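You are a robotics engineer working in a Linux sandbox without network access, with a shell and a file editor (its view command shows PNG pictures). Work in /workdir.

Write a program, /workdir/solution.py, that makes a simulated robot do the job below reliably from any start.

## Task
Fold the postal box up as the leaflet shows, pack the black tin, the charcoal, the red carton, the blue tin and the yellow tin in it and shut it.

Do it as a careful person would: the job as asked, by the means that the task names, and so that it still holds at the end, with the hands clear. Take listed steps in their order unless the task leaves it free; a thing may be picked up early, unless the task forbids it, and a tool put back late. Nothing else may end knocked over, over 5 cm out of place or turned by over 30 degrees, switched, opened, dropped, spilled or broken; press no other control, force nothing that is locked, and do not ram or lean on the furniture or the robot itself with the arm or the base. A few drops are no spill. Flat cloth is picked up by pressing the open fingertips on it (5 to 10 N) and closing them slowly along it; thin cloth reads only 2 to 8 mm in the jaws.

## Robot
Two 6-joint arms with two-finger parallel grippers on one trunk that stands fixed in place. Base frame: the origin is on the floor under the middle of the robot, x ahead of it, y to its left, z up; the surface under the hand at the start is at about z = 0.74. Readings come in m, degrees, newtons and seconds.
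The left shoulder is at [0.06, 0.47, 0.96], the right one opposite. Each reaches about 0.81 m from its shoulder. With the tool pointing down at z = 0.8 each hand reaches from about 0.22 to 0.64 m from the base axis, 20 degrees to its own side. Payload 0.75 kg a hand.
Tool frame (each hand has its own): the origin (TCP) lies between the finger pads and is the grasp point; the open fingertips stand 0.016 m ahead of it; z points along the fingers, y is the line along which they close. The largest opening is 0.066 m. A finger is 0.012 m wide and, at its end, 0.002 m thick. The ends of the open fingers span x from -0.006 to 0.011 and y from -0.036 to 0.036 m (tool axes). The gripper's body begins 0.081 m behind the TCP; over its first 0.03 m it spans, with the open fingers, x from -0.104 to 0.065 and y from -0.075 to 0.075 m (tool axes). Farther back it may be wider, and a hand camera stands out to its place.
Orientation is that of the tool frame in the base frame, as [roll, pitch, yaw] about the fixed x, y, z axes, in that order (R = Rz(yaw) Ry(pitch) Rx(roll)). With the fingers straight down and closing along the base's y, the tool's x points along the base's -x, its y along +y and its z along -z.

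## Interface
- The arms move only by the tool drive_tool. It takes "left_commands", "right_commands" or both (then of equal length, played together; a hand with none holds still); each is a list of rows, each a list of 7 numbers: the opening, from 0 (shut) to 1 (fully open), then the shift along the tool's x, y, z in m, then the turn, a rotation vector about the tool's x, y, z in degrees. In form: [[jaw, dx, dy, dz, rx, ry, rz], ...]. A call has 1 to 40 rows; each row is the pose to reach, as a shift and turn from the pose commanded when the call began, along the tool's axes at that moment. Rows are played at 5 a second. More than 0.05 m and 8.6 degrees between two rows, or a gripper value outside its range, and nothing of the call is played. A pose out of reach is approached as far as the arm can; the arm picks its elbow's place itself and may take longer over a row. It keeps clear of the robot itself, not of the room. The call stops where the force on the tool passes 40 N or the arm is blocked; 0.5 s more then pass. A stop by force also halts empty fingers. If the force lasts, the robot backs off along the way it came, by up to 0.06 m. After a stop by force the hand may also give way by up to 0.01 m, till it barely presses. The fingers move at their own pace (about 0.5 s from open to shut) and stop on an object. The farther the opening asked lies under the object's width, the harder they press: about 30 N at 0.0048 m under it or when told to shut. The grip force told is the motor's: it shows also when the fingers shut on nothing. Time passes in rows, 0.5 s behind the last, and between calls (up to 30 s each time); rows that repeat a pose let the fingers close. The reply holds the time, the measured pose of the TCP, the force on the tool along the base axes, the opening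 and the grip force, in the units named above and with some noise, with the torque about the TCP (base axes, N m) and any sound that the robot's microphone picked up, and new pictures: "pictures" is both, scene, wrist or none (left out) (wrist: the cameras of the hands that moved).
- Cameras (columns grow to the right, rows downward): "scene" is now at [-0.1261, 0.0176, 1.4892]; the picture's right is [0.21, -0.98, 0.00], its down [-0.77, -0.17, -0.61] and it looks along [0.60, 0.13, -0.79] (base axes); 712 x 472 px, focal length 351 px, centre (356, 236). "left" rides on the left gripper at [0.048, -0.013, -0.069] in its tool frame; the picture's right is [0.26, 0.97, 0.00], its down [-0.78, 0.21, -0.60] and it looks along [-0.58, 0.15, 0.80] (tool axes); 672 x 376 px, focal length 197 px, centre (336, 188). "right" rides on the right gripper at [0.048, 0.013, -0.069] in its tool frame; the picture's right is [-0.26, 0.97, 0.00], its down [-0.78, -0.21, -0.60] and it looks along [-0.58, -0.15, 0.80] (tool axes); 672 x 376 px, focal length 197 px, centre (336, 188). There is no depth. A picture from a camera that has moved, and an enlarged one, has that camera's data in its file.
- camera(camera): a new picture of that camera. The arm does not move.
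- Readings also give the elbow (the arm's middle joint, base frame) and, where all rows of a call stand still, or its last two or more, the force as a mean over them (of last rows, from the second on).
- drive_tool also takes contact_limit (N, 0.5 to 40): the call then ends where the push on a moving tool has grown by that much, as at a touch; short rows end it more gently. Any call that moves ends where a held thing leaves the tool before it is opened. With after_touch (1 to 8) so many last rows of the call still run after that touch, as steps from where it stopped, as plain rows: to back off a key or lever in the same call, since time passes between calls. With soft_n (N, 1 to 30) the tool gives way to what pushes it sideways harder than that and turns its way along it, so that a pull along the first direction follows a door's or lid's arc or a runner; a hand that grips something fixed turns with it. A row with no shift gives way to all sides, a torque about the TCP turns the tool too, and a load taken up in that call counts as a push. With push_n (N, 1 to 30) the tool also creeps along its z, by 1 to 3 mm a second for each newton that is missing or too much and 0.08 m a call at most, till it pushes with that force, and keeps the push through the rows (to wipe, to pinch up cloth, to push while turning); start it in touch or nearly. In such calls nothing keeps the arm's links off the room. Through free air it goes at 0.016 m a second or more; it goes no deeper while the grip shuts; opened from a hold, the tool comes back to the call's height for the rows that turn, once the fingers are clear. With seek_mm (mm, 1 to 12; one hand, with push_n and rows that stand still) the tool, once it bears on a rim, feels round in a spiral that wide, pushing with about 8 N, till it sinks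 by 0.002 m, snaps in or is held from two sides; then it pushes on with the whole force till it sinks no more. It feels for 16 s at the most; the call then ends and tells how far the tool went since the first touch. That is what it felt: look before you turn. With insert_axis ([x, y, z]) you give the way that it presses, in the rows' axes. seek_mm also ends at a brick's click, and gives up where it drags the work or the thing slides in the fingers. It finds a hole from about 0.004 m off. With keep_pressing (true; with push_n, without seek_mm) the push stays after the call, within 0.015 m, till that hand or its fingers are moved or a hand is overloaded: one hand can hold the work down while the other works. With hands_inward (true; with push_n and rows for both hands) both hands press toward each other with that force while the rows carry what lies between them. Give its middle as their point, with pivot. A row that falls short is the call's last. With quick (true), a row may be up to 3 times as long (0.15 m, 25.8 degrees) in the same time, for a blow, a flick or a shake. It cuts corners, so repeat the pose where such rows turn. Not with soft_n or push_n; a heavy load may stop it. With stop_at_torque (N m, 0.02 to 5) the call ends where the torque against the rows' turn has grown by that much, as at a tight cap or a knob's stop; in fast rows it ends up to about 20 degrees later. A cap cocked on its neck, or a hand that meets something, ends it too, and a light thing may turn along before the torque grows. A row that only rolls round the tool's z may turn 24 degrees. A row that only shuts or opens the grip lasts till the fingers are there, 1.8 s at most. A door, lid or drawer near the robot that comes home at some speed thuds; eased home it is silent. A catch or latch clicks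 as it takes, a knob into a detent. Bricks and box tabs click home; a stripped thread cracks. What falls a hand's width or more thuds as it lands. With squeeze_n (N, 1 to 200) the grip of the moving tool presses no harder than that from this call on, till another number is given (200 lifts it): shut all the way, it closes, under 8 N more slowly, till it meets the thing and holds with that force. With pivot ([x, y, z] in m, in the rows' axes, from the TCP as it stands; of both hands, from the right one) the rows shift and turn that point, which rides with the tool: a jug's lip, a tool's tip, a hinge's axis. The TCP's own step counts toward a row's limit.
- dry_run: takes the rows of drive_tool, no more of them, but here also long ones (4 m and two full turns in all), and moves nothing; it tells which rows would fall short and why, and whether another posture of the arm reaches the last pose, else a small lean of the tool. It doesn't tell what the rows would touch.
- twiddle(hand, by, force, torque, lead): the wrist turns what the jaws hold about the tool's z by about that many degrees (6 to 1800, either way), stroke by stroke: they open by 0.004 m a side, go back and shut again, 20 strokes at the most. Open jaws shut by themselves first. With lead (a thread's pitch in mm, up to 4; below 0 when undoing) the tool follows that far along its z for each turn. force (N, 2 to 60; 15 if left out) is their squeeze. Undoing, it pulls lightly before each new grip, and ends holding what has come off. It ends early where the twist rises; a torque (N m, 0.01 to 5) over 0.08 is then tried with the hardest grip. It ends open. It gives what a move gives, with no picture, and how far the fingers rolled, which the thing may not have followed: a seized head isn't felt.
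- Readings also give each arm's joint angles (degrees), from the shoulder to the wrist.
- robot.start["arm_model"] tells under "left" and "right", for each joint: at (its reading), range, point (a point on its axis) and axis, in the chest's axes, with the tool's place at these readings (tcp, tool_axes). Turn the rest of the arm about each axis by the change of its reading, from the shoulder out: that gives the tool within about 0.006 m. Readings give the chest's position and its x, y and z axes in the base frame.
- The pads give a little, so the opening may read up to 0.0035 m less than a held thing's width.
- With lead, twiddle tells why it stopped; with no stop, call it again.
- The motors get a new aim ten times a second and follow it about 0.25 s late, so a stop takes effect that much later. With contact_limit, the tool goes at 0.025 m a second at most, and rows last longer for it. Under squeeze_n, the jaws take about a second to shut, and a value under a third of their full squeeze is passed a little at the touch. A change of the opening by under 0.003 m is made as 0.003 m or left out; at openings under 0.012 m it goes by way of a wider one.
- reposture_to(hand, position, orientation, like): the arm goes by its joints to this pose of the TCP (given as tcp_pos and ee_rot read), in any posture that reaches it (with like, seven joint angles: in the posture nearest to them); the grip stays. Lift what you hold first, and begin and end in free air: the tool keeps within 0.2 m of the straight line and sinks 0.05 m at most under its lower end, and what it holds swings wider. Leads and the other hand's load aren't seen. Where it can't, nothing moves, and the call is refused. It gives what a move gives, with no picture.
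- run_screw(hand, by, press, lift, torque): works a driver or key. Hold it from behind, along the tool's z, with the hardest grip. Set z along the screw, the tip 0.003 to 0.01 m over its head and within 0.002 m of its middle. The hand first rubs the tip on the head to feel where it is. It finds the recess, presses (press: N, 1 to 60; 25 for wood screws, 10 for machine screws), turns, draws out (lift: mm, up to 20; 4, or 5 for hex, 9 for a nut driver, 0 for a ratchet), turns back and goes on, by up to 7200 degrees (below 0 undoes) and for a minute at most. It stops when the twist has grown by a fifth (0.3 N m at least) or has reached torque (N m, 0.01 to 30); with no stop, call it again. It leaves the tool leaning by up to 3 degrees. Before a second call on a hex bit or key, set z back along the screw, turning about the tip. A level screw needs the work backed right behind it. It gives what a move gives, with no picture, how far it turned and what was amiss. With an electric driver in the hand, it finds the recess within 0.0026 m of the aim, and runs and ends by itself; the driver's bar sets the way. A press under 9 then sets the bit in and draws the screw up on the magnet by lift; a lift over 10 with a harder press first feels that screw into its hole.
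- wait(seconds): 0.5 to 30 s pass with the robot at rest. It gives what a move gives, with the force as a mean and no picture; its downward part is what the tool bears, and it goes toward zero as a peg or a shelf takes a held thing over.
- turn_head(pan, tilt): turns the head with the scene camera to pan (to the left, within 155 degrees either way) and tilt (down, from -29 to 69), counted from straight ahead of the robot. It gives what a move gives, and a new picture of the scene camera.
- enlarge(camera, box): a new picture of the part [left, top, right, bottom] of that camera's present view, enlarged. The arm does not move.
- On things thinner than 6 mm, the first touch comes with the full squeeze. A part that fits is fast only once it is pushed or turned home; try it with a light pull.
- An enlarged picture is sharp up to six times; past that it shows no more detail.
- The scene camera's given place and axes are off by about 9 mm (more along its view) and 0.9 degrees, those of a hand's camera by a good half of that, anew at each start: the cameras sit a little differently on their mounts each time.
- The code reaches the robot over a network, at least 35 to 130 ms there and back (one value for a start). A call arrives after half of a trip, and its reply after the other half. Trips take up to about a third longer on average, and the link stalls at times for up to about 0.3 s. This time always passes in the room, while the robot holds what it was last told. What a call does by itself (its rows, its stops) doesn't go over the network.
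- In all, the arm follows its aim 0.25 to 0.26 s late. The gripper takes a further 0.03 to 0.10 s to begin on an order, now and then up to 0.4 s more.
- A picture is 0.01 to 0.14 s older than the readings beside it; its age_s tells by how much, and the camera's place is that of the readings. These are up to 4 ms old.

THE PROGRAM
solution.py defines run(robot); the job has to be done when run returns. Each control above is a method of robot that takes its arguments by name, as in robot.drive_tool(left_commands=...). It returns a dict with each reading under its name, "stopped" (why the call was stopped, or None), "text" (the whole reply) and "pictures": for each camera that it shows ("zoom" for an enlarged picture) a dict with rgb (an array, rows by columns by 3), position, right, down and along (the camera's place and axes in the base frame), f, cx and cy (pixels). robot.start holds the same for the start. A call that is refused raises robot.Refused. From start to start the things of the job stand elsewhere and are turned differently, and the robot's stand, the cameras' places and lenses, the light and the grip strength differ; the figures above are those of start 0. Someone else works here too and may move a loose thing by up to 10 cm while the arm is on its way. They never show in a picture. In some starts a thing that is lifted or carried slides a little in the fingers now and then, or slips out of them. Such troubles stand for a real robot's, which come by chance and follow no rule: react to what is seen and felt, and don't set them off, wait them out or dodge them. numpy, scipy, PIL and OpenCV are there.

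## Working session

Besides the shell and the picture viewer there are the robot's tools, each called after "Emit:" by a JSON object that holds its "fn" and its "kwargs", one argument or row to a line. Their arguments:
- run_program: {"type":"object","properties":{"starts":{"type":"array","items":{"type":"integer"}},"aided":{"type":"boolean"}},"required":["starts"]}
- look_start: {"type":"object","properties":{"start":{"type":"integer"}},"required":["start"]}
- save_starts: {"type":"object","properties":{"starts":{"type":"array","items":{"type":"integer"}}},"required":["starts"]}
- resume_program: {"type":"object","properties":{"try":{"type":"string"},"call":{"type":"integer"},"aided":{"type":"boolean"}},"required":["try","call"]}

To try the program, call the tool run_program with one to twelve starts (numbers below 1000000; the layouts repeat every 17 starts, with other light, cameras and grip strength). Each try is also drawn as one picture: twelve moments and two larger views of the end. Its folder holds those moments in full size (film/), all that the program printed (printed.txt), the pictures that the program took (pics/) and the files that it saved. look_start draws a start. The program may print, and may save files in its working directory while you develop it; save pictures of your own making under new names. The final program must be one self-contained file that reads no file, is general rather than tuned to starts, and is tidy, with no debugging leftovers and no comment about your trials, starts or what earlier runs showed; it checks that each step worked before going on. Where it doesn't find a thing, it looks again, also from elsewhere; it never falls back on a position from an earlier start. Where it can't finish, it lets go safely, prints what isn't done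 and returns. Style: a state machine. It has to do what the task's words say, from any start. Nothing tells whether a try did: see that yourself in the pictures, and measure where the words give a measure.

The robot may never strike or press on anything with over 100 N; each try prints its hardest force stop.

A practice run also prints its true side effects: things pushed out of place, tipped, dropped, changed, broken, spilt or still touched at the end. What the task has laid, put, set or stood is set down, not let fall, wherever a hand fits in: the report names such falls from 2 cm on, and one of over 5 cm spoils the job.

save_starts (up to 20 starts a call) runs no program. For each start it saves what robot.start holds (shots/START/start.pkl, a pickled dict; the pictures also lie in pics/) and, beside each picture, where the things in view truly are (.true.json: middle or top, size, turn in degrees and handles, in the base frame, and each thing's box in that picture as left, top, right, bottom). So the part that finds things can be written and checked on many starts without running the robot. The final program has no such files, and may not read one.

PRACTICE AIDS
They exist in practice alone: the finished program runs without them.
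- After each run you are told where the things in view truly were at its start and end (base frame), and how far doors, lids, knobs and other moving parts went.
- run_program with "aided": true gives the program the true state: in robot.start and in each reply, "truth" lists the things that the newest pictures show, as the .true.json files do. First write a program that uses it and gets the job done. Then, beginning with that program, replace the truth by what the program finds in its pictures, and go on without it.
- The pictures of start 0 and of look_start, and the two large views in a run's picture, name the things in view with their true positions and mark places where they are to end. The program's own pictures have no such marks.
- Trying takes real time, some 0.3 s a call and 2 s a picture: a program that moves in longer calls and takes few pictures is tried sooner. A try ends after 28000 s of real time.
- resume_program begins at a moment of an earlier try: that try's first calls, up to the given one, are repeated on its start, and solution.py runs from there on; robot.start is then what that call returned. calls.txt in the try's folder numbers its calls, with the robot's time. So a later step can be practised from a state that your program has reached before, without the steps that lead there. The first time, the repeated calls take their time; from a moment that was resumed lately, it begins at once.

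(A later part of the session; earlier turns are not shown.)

```bash
cd /workdir; ls; wc -l src/* dev/*.py; ls runs | tail -5
```

```text
__pycache__
dev
pics
runs
shots
solution.py
src
start0
  119 src/a_geom.py
  226 src/b_arm.py
   29 dev/dbg.py
   19 dev/e1.py
   43 dev/e10.py
   15 dev/e11.py
   33 dev/e12.py
   30 dev/e13.py
   20 dev/e14.py
   19 dev/e15.py
   33 dev/e16.py
   17 dev/e2.py
   19 dev/e3.py
   25 dev/e4.py
   16 dev/e5.py
   18 dev/e6.py
   20 dev/e7.py
   32 dev/e8.py
   33 dev/e9.py
   36 dev/kin.py
   68 dev/lib0.py
   12 dev/mont.py
    6 dev/off.py
   21 dev/rect.py
  109 dev/rig1.py
   49 dev/s1.py
    9 dev/s2.py
   25 dev/s3.py
 1101 total
035_start2
036_start2
037_start2
038_start2
039_start2
```

```bash
cd /workdir; cat src/a_geom.py src/b_arm.py
```

```text
import math
import re
from collections import namedtuple

import cv2
import numpy as np
from scipy.optimize import least_squares
from scipy.spatial.transform import Rotation

# ---------------------------------------------------------------- geometry

X, Y, Z = np.eye(3)


def sin(a):
    return np.sin(np.radians(a))


def cos(a):
    return np.cos(np.radians(a))


def unit(v):
    v = np.asarray(v, float)
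    return v / np.linalg.norm(v)


def turn(axis, angle):
    """Rotation matrix about a unit axis; all angles are in degrees."""
    x, y, z = axis
    k = np.array([[0, -z, y], [z, 0, -x], [-y, x, 0]], float)
    a = math.radians(angle)
    return np.eye(3) + math.sin(a) * k + (1 - math.cos(a)) * k @ k


def from_rotvec(v):
    return Rotation.from_rotvec(np.asarray(v, float), degrees=True).as_matrix()


def to_rotvec(R):
    return Rotation.from_matrix(R).as_rotvec(degrees=True)


def wrap(a):
    return (a + 180) % 360 - 180


def steps(a, b, size):
    """Values from a (left out) to b that lie at most size apart."""
    return np.linspace(a, b, max(1, math.ceil(abs(b - a) / size)) + 1)[1:]


# -------------------------------------------------------------- kinematics

SHOULDER = {'left': np.array([0.06, 0.47, 0.96]), 'right': np.array([0.06, -0.47, 0.96])}
MIRROR = {'left': -1, 'right': 1}
UPPER_ARM, FOREARM, HAND = np.array([0.0595, 0, 0.3]), 0.3, 0.1998
JOINT_RANGE = np.array([[-172, 172], [-100, 68.5], [4, 174], [-172, 172], [-102, 123], [-170, 170]], float)
JOINT_STIFFNESS = np.array([150, 260, 220, 30, 128, 15.0])
REACH = 0.592
OPEN = 0.066
TIP = np.array([0.0025, 0, 0.0155])
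HAND_CORNERS = np.array([(x, y, z) for x, w in ((-0.104, 0.025), (0.0, 0.075), (0.065, 0.015))
                         for y in (-w, w) for z in (-0.081, -0.111)])
PLATE_EDGE, PLATE_TOP, TABLE = 0.186, 0.853, 0.74


def forward(hand, q):
    m = MIRROR[hand]
    R = turn(Z, m * q[0]) @ turn(Y, q[1])
    elbow = SHOULDER[hand] + R @ UPPER_ARM
    R = R @ turn(Y, q[2])
    wrist = elbow + R[:, 2] * FOREARM
    R = R @ turn(Z, m * q[3]) @ turn(Y, q[4]) @ turn(Z, m * q[5])
    return wrist + R[:, 2] * HAND, R


def stretch(hand, p, R):
    """Distance from the shoulder to the wrist for a tool pose."""
    return np.linalg.norm(p - R[:, 2] * HAND - SHOULDER[hand])


def inverse(hand, p, R, near=None):
    m = MIRROR[hand]
    w = p - R[:, 2] * HAND - SHOULDER[hand]
    upper = np.linalg.norm(UPPER_ARM)
    bend = math.degrees(math.atan2(UPPER_ARM[0], UPPER_ARM[2]))
    el = math.acos(np.clip((w @ w - upper ** 2 - FOREARM ** 2) / (2 * upper * FOREARM), -1, 1))
    lean = math.atan2(math.hypot(w[0], w[1]), w[2]) - math.atan2(FOREARM * math.sin(el), upper + FOREARM * math.cos(el))
    q1, q2, q3 = math.degrees(math.atan2(w[1], w[0])), math.degrees(lean) - bend, math.degrees(el) + bend
    M = (turn(Z, q1) @ turn(Y, q2 + q3)).T @ R
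    q4, q5, q6 = np.degrees([math.atan2(M[1, 2], M[0, 2]), math.acos(np.clip(M[2, 2], -1, 1)),
                             math.atan2(M[2, 1], -M[2, 0])])
    q = np.array([m * q1, q2, q3, m * q4, q5, m * q6])
    if near is None:
        return q
    flipped = np.array([*q[:3], wrap(q[3] + 180), -q5, wrap(q[5] + 180)])
    return min(q, flipped, key=lambda c: np.abs(c - near).sum())


def jacobian(hand, q):
    p, R = forward(hand, q)
    J = np.zeros((6, 6))
    for k in range(6):
        p1, R1 = forward(hand, q + 0.01 * np.eye(6)[k])
        J[:3, k] = (p1 - p) / math.radians(0.01)
        D = R1 @ R.T
        J[3:, k] = np.array([D[2, 1], D[0, 2], D[1, 0]]) / math.radians(0.01)
    return J


def joint_lag(hand, q):
    """Sag of the joints and half the width of their friction band, in degrees."""
    p, R = forward(hand, q)
    r = np.hypot(*(p - 0.7 * HAND * R[:, 2] - SHOULDER[hand])[:2])
    return (np.array([-0.02, 0.03 + 2.85 * r, 0.3, 0, 0, 0]),
            np.array([0.13, 0.78 + 0.95 * r, 0.35, 0.25, 0.33, 0.2]))


# -------------------------------------------------------------------- arms

class Setback(Exception):
    """A step went wrong; the hands have to get clear and the step be tried again."""


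# A waypoint: tool position and axes, opening to ask for, and the wrench the tool is to exert.
Way = namedtuple('Way', 'p R opening wrench')
NO_WRENCH = np.zeros(6)


def tool_axes(across, lean=0.0, pitch=0.0):
    """Fingers down and closing along `across`; the tips lean that way and pitch to its left."""
    y = unit(across)
    R = np.column_stack([np.cross(y, -Z), y, -Z])
    return turn(np.cross(y, Z), lean) @ turn(y, pitch) @ R


def tip_way(point, R, opening, finger=0, force=None, ask=None):
    """Waypoint with the tip of one finger (-1 or 1 along the tool's y; 0: between them) at a point."""
    offset = R @ (TIP + Y * finger * opening / 2)
    wrench = NO_WRENCH if force is None else np.r_[force, np.cross(offset, force)]
    return Way(np.asarray(point, float) - offset, R, opening if ask is None else ask, wrench)


def shifted(way, d):
    return way._replace(p=way.p + d)


class Arm:
    """One arm. Its soft joints trail their aim, so each aim is led by the expected lag.

    Waypoints are given for a tool whose y axis may point either way along the
    closing line; `flip` tells which of the two the wrist really takes.
    """

    def __init__(self, rig, hand):
        self.rig, self.hand = rig, hand
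        self.flip = np.eye(3)
        self.aim = self.read()
        self.load = np.zeros(6)
        self.way = Way(*self.aim, self.opening, NO_WRENCH)

    def reading(self, name):
        return self.rig.readings[self.hand + '_' + name]

    def read(self):
        return (np.array(self.reading('tcp_pos')),
                Rotation.from_euler('xyz', self.reading('ee_rot'), degrees=True).as_matrix())

    @property
    def opening(self):
        return self.reading('width')

    @property
    def joints(self):
        return inverse(self.hand, *self.read(), np.delete(self.reading('joint angles'), 2))

    @property
    def here(self):
        """The measured pose as a waypoint."""
        p, R = self.read()
        return Way(p + R @ TIP - R @ self.flip @ TIP, R @ self.flip, self.way.opening, NO_WRENCH)

    def tip(self, finger=0):
        p, R = self.here[:2]
        return p + R @ (TIP + Y * finger * self.opening / 2)

    def real(self, way, flip=None):
        R = way.R @ (self.flip if flip is None else flip)
        return way.p + way.R @ TIP - R @ TIP, R

    def load_of(self, q, way):
        """How far the joints have to be aimed beyond q for the tool to exert the waypoint's wrench."""
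        if not way.wrench.any():
            return np.zeros(6)
        return np.degrees(jacobian(self.hand, q).T @ way.wrench / JOINT_STIFFNESS)

    def strain(self, ways, flip):
        """How near the waypoints come to the arm's limits, the robot's plate and the table; over 0 is too near."""
        worst, q = -1e3, None
        for way in ways:
            p, R = self.real(way, flip)
            last, q = q, inverse(self.hand, p, R, q)
            jump = 0 if last is None else np.abs(q - last)[[3, 5]].max()
            aim = q + self.load_of(q, way)
            x, _, z = (p + HAND_CORNERS @ R.T).T
            crowding = max(np.minimum(PLATE_EDGE - x, PLATE_TOP - z).max(), TABLE + 0.004 - z.min())
            worst = max(worst, (JOINT_RANGE[:, 0] - aim).max(), (aim - JOINT_RANGE[:, 1]).max(), jump - 200,
                        (stretch(self.hand, p, R) - REACH) * 3000, crowding * 3000)
        return worst

    def best_flip(self, ways, camera=None):
        """The way round of the wrist for these waypoints; camera is the side for the hand's camera."""
        def cost(flip):
            side = 0 if camera is None else -25 * np.sign((ways[0].R @ flip)[:, 0] @ camera)
            roll = max(abs(inverse(self.hand, *self.real(w, flip))[5]) for w in ways)
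            return 1000 * (self.strain(ways, flip) > 0) + 4 * side + roll
        return min(np.eye(3), turn(Z, 180), key=cost)

    def can(self, ways):
        return min(self.strain(ways, flip) for flip in (np.eye(3), turn(Z, 180))) <= 0

    def first_that_fits(self, ways_for, options):
        """The first of the options whose waypoints lie within the arm's reach."""
        for option in options:
            if self.can(ways_for(option)):
                return option
        raise Setback(f'out of the {self.hand} arm\'s reach')

    def jump(self, way, then=(), camera=None):
        """Go by the joints to a waypoint in free air, in a posture that suits the waypoints after it."""
        flip = self.best_flip([way, *then], camera)
        if self.strain([way, *then], flip) > 0:
            raise Setback(f'out of the {self.hand} arm\'s reach')
        p, R = self.real(way, flip)
        q = inverse(self.hand, p, R)
        self.rig.call('reposture_to', hand=self.hand, position=p.tolist(), like=np.insert(q, 2, 0).tolist(),
                      orientation=Rotation.from_matrix(R).as_euler('xyz', degrees=True).tolist())
        self.flip, self.aim, self.load = flip, (p, R), np.zeros(6)
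        self.way = way._replace(opening=self.way.opening, wrench=NO_WRENCH)

    def path(self, ways, step=0.03, twist=6.5):
        """The waypoints with more put between them, one for each row."""
        out, a = [], self.way
        for b in ways:
            v = to_rotvec(a.R.T @ b.R)
            n = max(1, math.ceil(max(np.linalg.norm(b.p - a.p) / step, np.linalg.norm(v) / twist)))
            for k in range(1, n + 1):
                t = k / n
                out.append(Way(a.p + t * (b.p - a.p), a.R @ from_rotvec(t * v),
                               a.opening + t * (b.opening - a.opening), a.wrench + t * (b.wrench - a.wrench)))
            a = b
        return out

    def lead(self, path):
        """The aims that make the arm follow a path."""
        q = self.joints
        aim = inverse(self.hand, *self.aim, q) - self.load
        aims = []
        for way in path:
            goal = inverse(self.hand, *self.real(way), q)
            sag, play = joint_lag(self.hand, goal)
            moving = np.clip(np.abs(goal - q) / 0.12, 0, 1)
            resting = np.clip(aim, goal - sag - play, goal - sag + play)
            aim = moving * (goal - sag + play * np.sign(goal - q)) + (1 - moving) * resting
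            q = np.where(moving >= 1, goal, q)
            self.load = self.load_of(goal, way)
            aims.append((*forward(self.hand, aim + self.load), way.opening))
        self.way = path[-1]
        return aims

    def move(self, *ways, step=0.03, twist=6.5, **options):
        return self.rig.follow({self: self.path(ways, step, twist)}, **options)

    def shift(self, d, **options):
        return self.move(shifted(self.way, d), **options)

    def grip(self, opening, rows=3, **options):
        return self.move(*[self.way._replace(opening=opening)] * rows, **options)

    def land(self, finger=0, depth=0.03):
        """Lower the hand till a fingertip bears on something; returns where that tip is."""
        for _ in range(math.ceil(depth / 0.005)):
            before = self.tip(finger)[2]
            self.shift(-0.005 * Z, step=0.0025)
            if self.here.p[2] - self.way.p[2] > 0.003 and before - self.tip(finger)[2] < 0.0025:
                self.way = self.here
                return self.tip(finger)
        raise Setback('felt nothing under the finger')

    def press(self, force, finger=0):
        """Bear on the work with the fingertip where it stands."""
        way = tip_way(self.tip(finger), self.here.R, self.opening, finger, force, self.way.opening)
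        self.move(way._replace(wrench=way.wrench / 2), way)


class Rig:
    """The robot with its two arms and its latest readings."""

    def __init__(self, robot):
        self.robot, self.readings = robot, robot.start
        self.left, self.right = Arm(self, 'left'), Arm(self, 'right')
        self.sounds = []

    def call(self, name, **arguments):
        try:
            reply = getattr(self.robot, name)(**arguments)
        except self.robot.Refused as refusal:
            raise Setback(f'{name} was refused: {refusal}')
        if 'left_tcp_pos' in reply:
            self.readings = reply
        self.note(name, reply)
        return reply

    def note(self, name, reply):
        pass

    def follow(self, paths, **options):
        """Play the arms' paths together."""
        n = max(len(path) for path in paths.values())
        aims = {arm: [arm.aim] + arm.lead(path + path[-1:] * (n - len(path))) for arm, path in paths.items()}
        rows = {arm: [] for arm in paths}
        for k in range(n):
            moves = {arm: (a[k + 1][0] - a[k][0], to_rotvec(a[k][1].T @ a[k + 1][1])) for arm, a in aims.items()}
            parts = max(1, *(math.ceil(max(np.linalg.norm(d) / 0.049, np.linalg.norm(v) / 8.4))
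                             for d, v in moves.values()))
            for arm, (d, v) in moves.items():
                p, R = aims[arm][k][:2]
                rows[arm] += [(p + d * i / parts, R @ from_rotvec(v * i / parts), aims[arm][k + 1][2])
                              for i in range(1, parts + 1)]
        for start in range(0, len(next(iter(rows.values()))), 40):
            commands = {}
            for arm, all_rows in rows.items():
                p0, R0 = arm.aim
                part = all_rows[start:start + 40]
                commands[arm.hand + '_commands'] = [
                    [float(np.clip(w / OPEN, 0, 1)), *(R0.T @ (p - p0)).tolist(), *to_rotvec(R0.T @ R).tolist()]
                    for p, R, w in part]
                arm.aim = part[-1][:2]
            reply = self.call('drive_tool', **commands, **options)
            if reply['stopped'] or 'out of reach' in reply['text']:
                raise Setback(reply['stopped'] or 'a hand fell short of its path')
        return reply
```

```bash
cd /workdir; cat dev/dbg.py dev/s1.py dev/s3.py dev/s2.py dev/off.py dev/mk.sh dev/mont.py
```

```text
import pickle
np.set_printoptions(precision=4, suppress=True, linewidth=200)
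LOG=[]
def _note(self,name,reply):
    for l in reply['text'].split('\n'):
        if l and not l.startswith(('clock','left_','right_','chest','head pan','left joints allow','right joints allow','stops so far')): print('   TEXT',l[:200])
Rig.note=_note
class Box:
    def __init__(s,c,yaw): s.R=turn(Z,yaw); s.c=np.array([c[0],c[1],0.74]); s.x,s.y=s.R[:,0],s.R[:,1]; s.yaw=yaw
    def __call__(s,x,y,z=0.0): return s.c+s.R@[x,y,z]
def zoom(rig,P,half=0.2):
    c=rig.sc; d=np.array(P)-c['position']; z=d@c['along']
    u,v=c['cx']+c['f']*(d@c['right'])/z,c['cy']+c['f']*(d@c['down'])/z; w=c['f']*half/z
    return rig.robot.enlarge(camera='scene',box=[int(u-w),int(v-w*0.663),int(u+w),int(v+w*0.663)])
ANG={}
def truth(rig,tag='',P=None,half=0.22):
    if not hasattr(rig,'sc'): rig.sc=rig.robot.turn_head(pan=-12,tilt=55)['pictures']['scene']
    if P is None: P=rig.box(0,0.03,0.03) if hasattr(rig,'box') else [0.42,-0.2,0.76]
    T=zoom(rig,P,half)['truth']; T=T['things'] if isinstance(T,dict) else T; out=[]
    for t in T:
        if t['name']=='postal box': rig.box=Box(t['centre'],t['yaw']); out.append(f"box {t['centre']} {t['yaw']} tilt {t['tilt']}")
        elif t['name'].startswith('postal box ') and 'now' in t:
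            n=t['name'][11:].replace('right ','R').replace('left ','L').replace('front ear','FE').replace('back ear','BE').replace(' wall','')
            if abs(t['now']-ANG.get(n,0))>0.7: out.append(f"{n}={t['now']}"); ANG[n]=t['now']
    rig.T={t['name']:t for t in T}
    if 'postal box' in rig.T and (rig.T['postal box']['tilt']>5) and tag in ('','released','ear done'): print(out); raise SystemExit('HANGING')
    print(tag,f"t={rig.readings['clock']}",', '.join(out)); return rig.box
def show(arm,tag=''):
    h=arm.here; print('  ',tag,arm.hand[0],'err',np.round((h.p-arm.way.p)*1000,1),np.round(to_rotvec(h.R@arm.way.R.T),1),'F',arm.reading('contact_force'),'w',arm.opening,arm.reading('gripper_force'))
def lift_ear(rig,box,s):
    arm=rig.right; n=-box.y; end=box(s*0.123,0.1324); A=end+n*0.057
    def ways(pitch): return [tip_way(A+Z*0.06,tool_axes(n,-7,pitch),OPEN,1),tip_way(A+n*0.012,tool_axes(n,-49,pitch),0.056,1,-24*Z),tip_way(A,tool_axes(n,10,pitch),OPEN,1)]
    pitch=arm.first_that_fits(ways,(0,-8,-14,-20,-26)); print('pitch',pitch)
    R=lambda lean: tool_axes(n,lean,pitch)
    arm.jump(ways(pitch)[0],ways(pitch)[1:],camera=box.x)
    arm.move(tip_way(A+n*0.03+Z*0.03,R(9),OPEN,1),tip_way(end+n*0.03+Z*0.012,R(9),OPEN,-1))
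    zb=arm.land(-1)[2]-0.003
    arm.move(tip_way(end+n*0.03+Z*0.015,R(9),OPEN,-1),tip_way(A+Z*0.018,R(-6),OPEN,1),tip_way(A+Z*0.011,R(-6),OPEN,1))
    A=arm.land(1); level=math.degrees(math.asin((A[2]-zb+0.0009)/OPEN)); print('zb',zb,'A',A,'level',level)
    pin=lambda lean,w,ask,f=22: tip_way(A,R(lean),w,1,-f*Z,ask)
    arm.move(pin(-4,OPEN,OPEN,8),pin(-2,OPEN,OPEN,14),pin(0,OPEN,OPEN,20),pin(level,OPEN,OPEN),pin(level,OPEN,OPEN))
    print('B',arm.tip(-1)-zb*Z); arm.move(*[pin(level,w,0.03) for w in (0.063,0.060,0.057,0.057,0.057,0.057,0.057)],squeeze_n=12); show(arm,'probe')
    w=arm.opening; B=arm.tip(-1); print(B); eased=arm.way._replace(opening=w+0.003); A=A+n*((B-A)@n+0.0625)
    over=shifted(pin(level-3,OPEN,OPEN,0),Z*0.006)
    arm.move(eased,eased,eased._replace(wrench=NO_WRENCH),shifted(eased._replace(wrench=NO_WRENCH),Z*0.007),shifted(eased._replace(wrench=NO_WRENCH),Z*0.007),over,over,pin(level-3,OPEN,OPEN,0),pin(level-2,OPEN,OPEN,10),pin(level-1,OPEN,OPEN,18),pin(level,OPEN,OPEN),pin(level,OPEN,OPEN))
    arm.move(*[pin(level,w,0.03) for w in (0.064,0.063,0.063,0.063,0.063)],squeeze_n=13); show(arm,'closed'); print(arm.tip(-1))
    a=arm.opening+0.0015-0.0544
    if a<0.003: raise SystemExit('missed')
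    def raised(e,ask=0.03,w=None):
        u,v=a+0.0544*cos(e),0.0544*sin(e); return pin(level-math.degrees(math.atan2(v,u)),w or math.hypot(u,v),ask,22)
    level-=1.0; arm.move(*[raised(e) for e in steps(0,24,3)]); show(arm,'half')
    arm.move(*[raised(e) for e in steps(24,58,4)],*[raised(58)]*22,squeeze_n=9); show(arm,'up'); truth(rig,'ear up')
    arm.move(*[raised(58,OPEN,w) for w in (0.062,0.065,OPEN)],squeeze_n=200)
    arm.move(*[raised(e,OPEN,OPEN)._replace(wrench=NO_WRENCH) for e in steps(58,24,6)],*[shifted(raised(e,OPEN,OPEN)._replace(wrench=NO_WRENCH),Z*h) for e,h in ((18,0.004),(12,0.01),(6,0.02),(0,0.04),(0,0.06))])
    return zb-0.0045*abs(sin(pitch))
def wrench_side(rig,box,s,z0):
    arm=rig.right; n=-s*box.x; box.c[2]=z0; ax=np.cross(Z,n)
    hinge=box(s*0.0965,0.109,0.0015); P=box(s*0.1195,0.109,0.0085)
    def at(a,ask=0.01): return tip_way(hinge+turn(ax,a)@(P-hinge),tool_axes(n,-a),0.043,0,None,ask)
    arm.jump(shifted(at(0,OPEN),Z*0.07),[at(0),at(59)])
    arm.move(at(0,OPEN),step=0.02); arm.grip(0.01,6); show(arm,'ear gripped')
    arm.move(*[at(a) for a in steps(0,60,4)],*[at(60)]*30); show(arm); truth(rig,'wrench')
    arm.move(*[at(a) for a in steps(60,33,6)]); arm.grip(0.054); arm.shift(-arm.way.R[:,2]*0.07)
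def fold_side(rig,box,s,z0,goal,goal2=None):
    arm=rig.right; box.c[2]=goal.c[2]=z0; yb=0.045; goal2=goal2 or goal; goal2.c[2]=z0
    n=-s*box.x; root=box(s*0.0965,yb,0)
    def at(box,a,pitch,ask=0.0,r=0.016):
        n=-s*box.x; Q=turn(np.cross(Z,n),a-90); return tip_way(box(s*0.0965,yb,0.0015)+Q@(Z*r),Q@tool_axes(n,0,s*pitch),0.0,0,None,ask)
    def ways(pitch):
        R=tool_axes(n,25,s*pitch)
        return [tip_way(root-n*0.055+Z*0.05,R,0.045,-1),tip_way(root-n*0.036+Z*0.004,R,0.045,-1),tip_way(root-n*0.028+Z*0.004,R,0.018,-1),at(box,65,pitch),at(box,90,pitch),at(goal,90,pitch),at(goal,142,pitch/2),at(goal2,86,pitch/2)]
    pitch=arm.first_that_fits(ways,(0,5,10,15,20,25)); print('pitch',pitch); top,first,near=ways(pitch)[:3]
    arm.jump(top,ways(pitch)[1:],camera=box.y); arm.move(top,first,step=0.02)
    arm.move(near,near,near); arm.move(*[at(box,65,pitch)]*3); arm.grip(0,4); show(arm,'pinched'); truth(rig,'pinched')
    arm.move(at(box,90,pitch),at(goal,90,pitch),step=0.015,twist=4); truth(rig,'slid')
    arm.move(*[at(goal,b,pitch*(1-(b-90)/106)) for b in steps(90,143,2.5)]); show(arm); truth(rig,'over')
    rig.call('wait',seconds=7); show(arm); truth(rig,'held')
    arm.move(*[at(goal,b,pitch/2) for b in steps(143,86,6)]); arm.move(at(goal2,86,pitch/2),step=0.015,twist=4); arm.grip(0.02); arm.shift(Z*0.07); truth(rig,'released')
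def outward(hand,p): return unit((p-SHOULDER[hand])*[1,1,0])
def anchor(arm,p,force,camera,least=20):
    n=outward(arm.hand,p)
    ways=lambda lean: [tip_way(p+Z*h,tool_axes(n,lean),0) for h in (0.07,0.0)]
    lean=arm.first_that_fits(lambda a: [shifted(w,n*0.015) for w in ways(a)],range(least,50,5)); top,low=ways(lean); print('anchor lean',lean)
    arm.jump(top,[low],camera); arm.grip(0.0,2); arm.move(top,shifted(low,Z*0.009),step=0.02); z=arm.land()[2]; arm.press(-force*Z); show(arm,'anchored'); return z
def unanchor(arm):
    arm.move(arm.way._replace(wrench=NO_WRENCH)); arm.shift(Z*0.08)
def fold_ear(rig,box,s,t,z0):
    arm=rig.right; box.c[2]=z0; up=turn(np.cross(Z,-s*box.x),-5)@Z
    hinge=box(s*0.0965,t*0.078,0.0015)+up*0.026; sign=s*t
    def at(e,tilt,ask=0.0):
        Q=turn(up,sign*e); lean=turn(np.cross(outward('right',hinge),Z),tilt)
        return tip_way(hinge+Q@(t*box.y*0.03),lean@Q@tool_axes(-s*box.x,0),0,0,None,ask)
    tilt=arm.first_that_fits(lambda a:[shifted(at(0,a),Z*0.05)]+[at(e,a) for e in range(0,131,26)],range(0,21,3)); print('tilt',tilt)
    top=shifted(at(0,tilt,0.04),Z*0.05)
    arm.jump(top,[at(e,tilt) for e in range(0,131,26)],camera=t*box.y*0-box.y); arm.move(top,at(0,tilt,0.04),step=0.02); arm.grip(0,4)
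    arm.move(*[at(e,tilt) for e in steps(0,132,6)],*[at(132,tilt)]*18); show(arm,'twisted'); truth(rig,'twisted')
    arm.move(*[at(e,tilt) for e in steps(132,80,6)]); arm.grip(0.025); arm.shift(Z*0.06); truth(rig,'ear done')
def ears(rig,z0):
    box=truth(rig); anchor(rig.left,box(0.065,-0.163,0.003),10,-box.x)
    for s,t in ((1,1),(-1,1),(-1,-1)): fold_ear(rig,truth(rig),s,t,z0)
    rig.right.shift(-Y*0.1+Z*0.03); unanchor(rig.left)
    box=truth(rig); anchor(rig.left,box(-0.065,-0.163,0.003),10,box.x)
    fold_ear(rig,truth(rig),1,-1,z0); unanchor(rig.left)
def run(robot):
    rig=Rig(robot)
    rig.left.jump(tip_way([0.3,0.4,0.95],tool_axes(Y),OPEN)); rig.right.jump(tip_way([0.3,-0.3,0.9],tool_axes(Y),OPEN))
    z0=lift_ear(rig,truth(rig),1)
    wrench_side(rig,truth(rig),1,z0)
    fold_side(rig,truth(rig),1,z0,Box([0.385,-0.115],180),Box([0.38,-0.11],170))
    z0=lift_ear(rig,truth(rig),-1)
    wrench_side(rig,truth(rig),-1,z0)
    fold_side(rig,truth(rig),-1,z0,Box([0.375,-0.115],180))
exec(open('/workdir/src/a_geom.py').read()); exec(open('/workdir/src/b_arm.py').read())
np.set_printoptions(precision=3, suppress=True, linewidth=200)
def chk(hand,way):
    for f in (np.eye(3),turn(Z,180)):
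        R=way.R@f; p=way.p+way.R@TIP-R@TIP
        print(hand,'stretch %.3f'%stretch(hand,p,R),inverse(hand,p,R).round(0),'cam side',(-R[:,0]).round(1))
#!/bin/bash
cat "$@" > /workdir/solution.py; python3 -m py_compile /workdir/solution.py
import sys
from PIL import Image
fs=sys.argv[1:]
cols=2
if fs[0].isdigit(): cols=int(fs.pop(0))
ims=[Image.open(f).convert('RGB') for f in fs]
w=712 if cols<=2 else 1424//cols
ims=[m.resize((w,int(m.height*w/m.width)),Image.LANCZOS) if m.width>w else m for m in ims]
h=max(m.height for m in ims); rows=(len(ims)+cols-1)//cols
W=Image.new('RGB',(w*min(cols,len(ims)),h*rows))
for i,m in enumerate(ims): W.paste(m,((i%cols)*w,(i//cols)*h))
W.save('/tmp/a.png')
```

```bash
cd /workdir; cat runs/039_start2/printed.txt | head -60; cat runs/039_start2/calls.txt | tail -30; ls runs/039_start2/pics runs/039_start2/film; ls start0/pics
```

```text
 t=3.7 box [0.443, -0.089, 0.741] -180.0 tilt 0
pitch 0
zb 0.7395672681874498 A [ 0.3218 -0.163   0.7429] level 3.6404224824226543
B [ 0.3229 -0.2301  0.0007]
   probe r err [ 0.3 -1.5  1. ] [-0.3 -0.1 -0.1] F [-2.1, -3.0, 23.5] w 0.0541 10.0
[ 0.3221 -0.22    0.7405]
   closed r err [-0.6 -2.   0.8] [-0.5 -0.   0.4] F [-3.4, -4.5, 25.7] w 0.0616 12.8
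[ 0.3214 -0.2218  0.74  ]
   half r err [-3.9 -3.6 -2.9] [-0.7  0.6  0. ] F [-2.9, -4.0, 19.6] w 0.0541 8.0
   up r err [-4.8 -6.7 -7.8] [-0.9  1.7 -1.3] F [-3.3, -9.9, 21.3] w 0.0523 7.1
ear up t=34.1 box [0.441, -0.091, 0.742] -179.0 tilt 0, RBE=55.1
 t=38.2 box [0.444, -0.08, 0.742] -178.0 tilt 0, RBE=28.0
   ear gripped r err [-1.3 -0.1 -0.8] [-0.   0.2  0. ] F [-3.6, -4.9, 2.0] w 0.04 33.0
    r err [0.2 0.7 0. ] [ 0.7 -0.2  0.3] F [-8.6, -4.4, 3.9] w 0.04 32.5
wrench t=53.7 box [0.451, -0.078, 0.743] -179.0 tilt 1, RBE=29.0, Rside=59.6
 t=57.9 box [0.451, -0.079, 0.742] -179.0 tilt 0, Rside=32.7
pitch 0
   pinched r err [-0.1  0.3  0.4] [-0.   0.2  0.1] F [-5.2, -5.0, 6.0] w 0.0 25.3
pinched t=65.1 box [0.496, -0.076, 0.742] -178.0 tilt 0, Rside=18.1, Rlid wing=1.2
slid t=68.4 box [0.484, -0.075, 0.741] -175.0 tilt 0, Rside=23.6
    r err [-0.3 -0.1 -0.4] [ 0.1 -0.1  0.4] F [-10.7, -6.8, 6.1] w 0.0 25.6
over t=73.5 box [0.485, -0.075, 0.741] -175.0 tilt 0, RBE=19.9
    r err [ 0.9  0.3 -0.5] [0.2 0.  0.3] F [-6.5, -3.7, 3.9] w 0.0 25.7
held t=81.2 box [0.485, -0.075, 0.741] -175.0 tilt 0
released t=87.5 box [0.485, -0.075, 0.741] -174.0 tilt 0, RBE=22.3
 t=87.5 box [0.485, -0.075, 0.741] -174.0 tilt 0
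Traceback (most recent call last):
  File "solution.py", line 455, in run
    z0=lift_ear(rig,truth(rig),-1)
  File "solution.py", line 378, in lift_ear
    pitch=arm.first_that_fits(ways,(0,-8,-14,-20,-26)); print('pitch',pitch)
  File "solution.py", line 228, in first_that_fits
    raise Setback(f'out of the {self.hand} arm\'s reach')
<run_path>.Setback: out of the right arm's reach
22 38.2 s drive_tool
23 38.3 s enlarge
24 40.3 s reposture_to
25 41.7 s drive_tool
26 43.5 s drive_tool
27 52.1 s drive_tool
28 53.7 s drive_tool
29 53.8 s enlarge
30 55.4 s drive_tool
31 56.6 s drive_tool
32 57.9 s drive_tool
33 58.0 s enlarge
34 59.9 s reposture_to
35 61.3 s drive_tool
36 62.5 s drive_tool
37 63.7 s drive_tool
38 65.1 s drive_tool
39 65.2 s enlarge
40 68.4 s drive_tool
41 68.5 s enlarge
42 73.5 s drive_tool
43 73.6 s enlarge
44 81.2 s wait
45 81.3 s enlarge
46 83.9 s drive_tool
47 85.1 s drive_tool
48 86.3 s drive_tool
49 87.5 s drive_tool
50 87.6 s enlarge
51 87.7 s enlarge
runs/039_start2/film:
00_0s.png
01_5s.png
02_10s.png
03_23s.png
04_34s.png
05_40s.png
06_52s.png
07_58s.png
08_64s.png
09_81s.png
10_86s.png
11_88s.png

runs/039_start2/pics:
000_left.json
000_left.png
000_right.json
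000_right.png
000_scene.json
000_scene.png
003_scene.json
003_scene.png
004_zoom.json
004_zoom.png
024_zoom.json
024_zoom.png
027_zoom.json
027_zoom.png
035_zoom.json
035_zoom.png
040_zoom.json
040_zoom.png
047_zoom.json
047_zoom.png
049_zoom.json
049_zoom.png
052_zoom.json
052_zoom.png
055_zoom.json
055_zoom.png
061_zoom.json
061_zoom.png
062_zoom.json
062_zoom.png
000_left.json
000_left.png
000_right.json
000_right.png
000_scene.json
000_scene.png
```

View /workdir/start0/pics/000_scene.png

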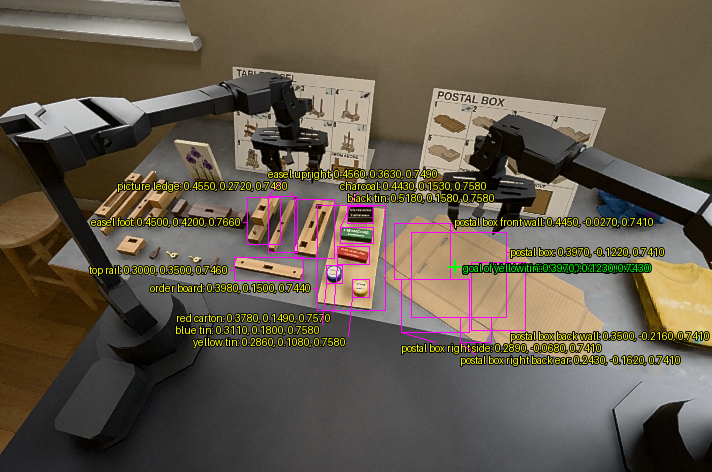

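```bash
cd /workdir; python3 dev/mont.py 2 runs/039_start2/pics/040_zoom.png runs/039_start2/film/08_64s.png runs/039_start2/pics/047_zoom.png runs/039_start2/pics/035_zoom.png
```

```text
(no output)
```

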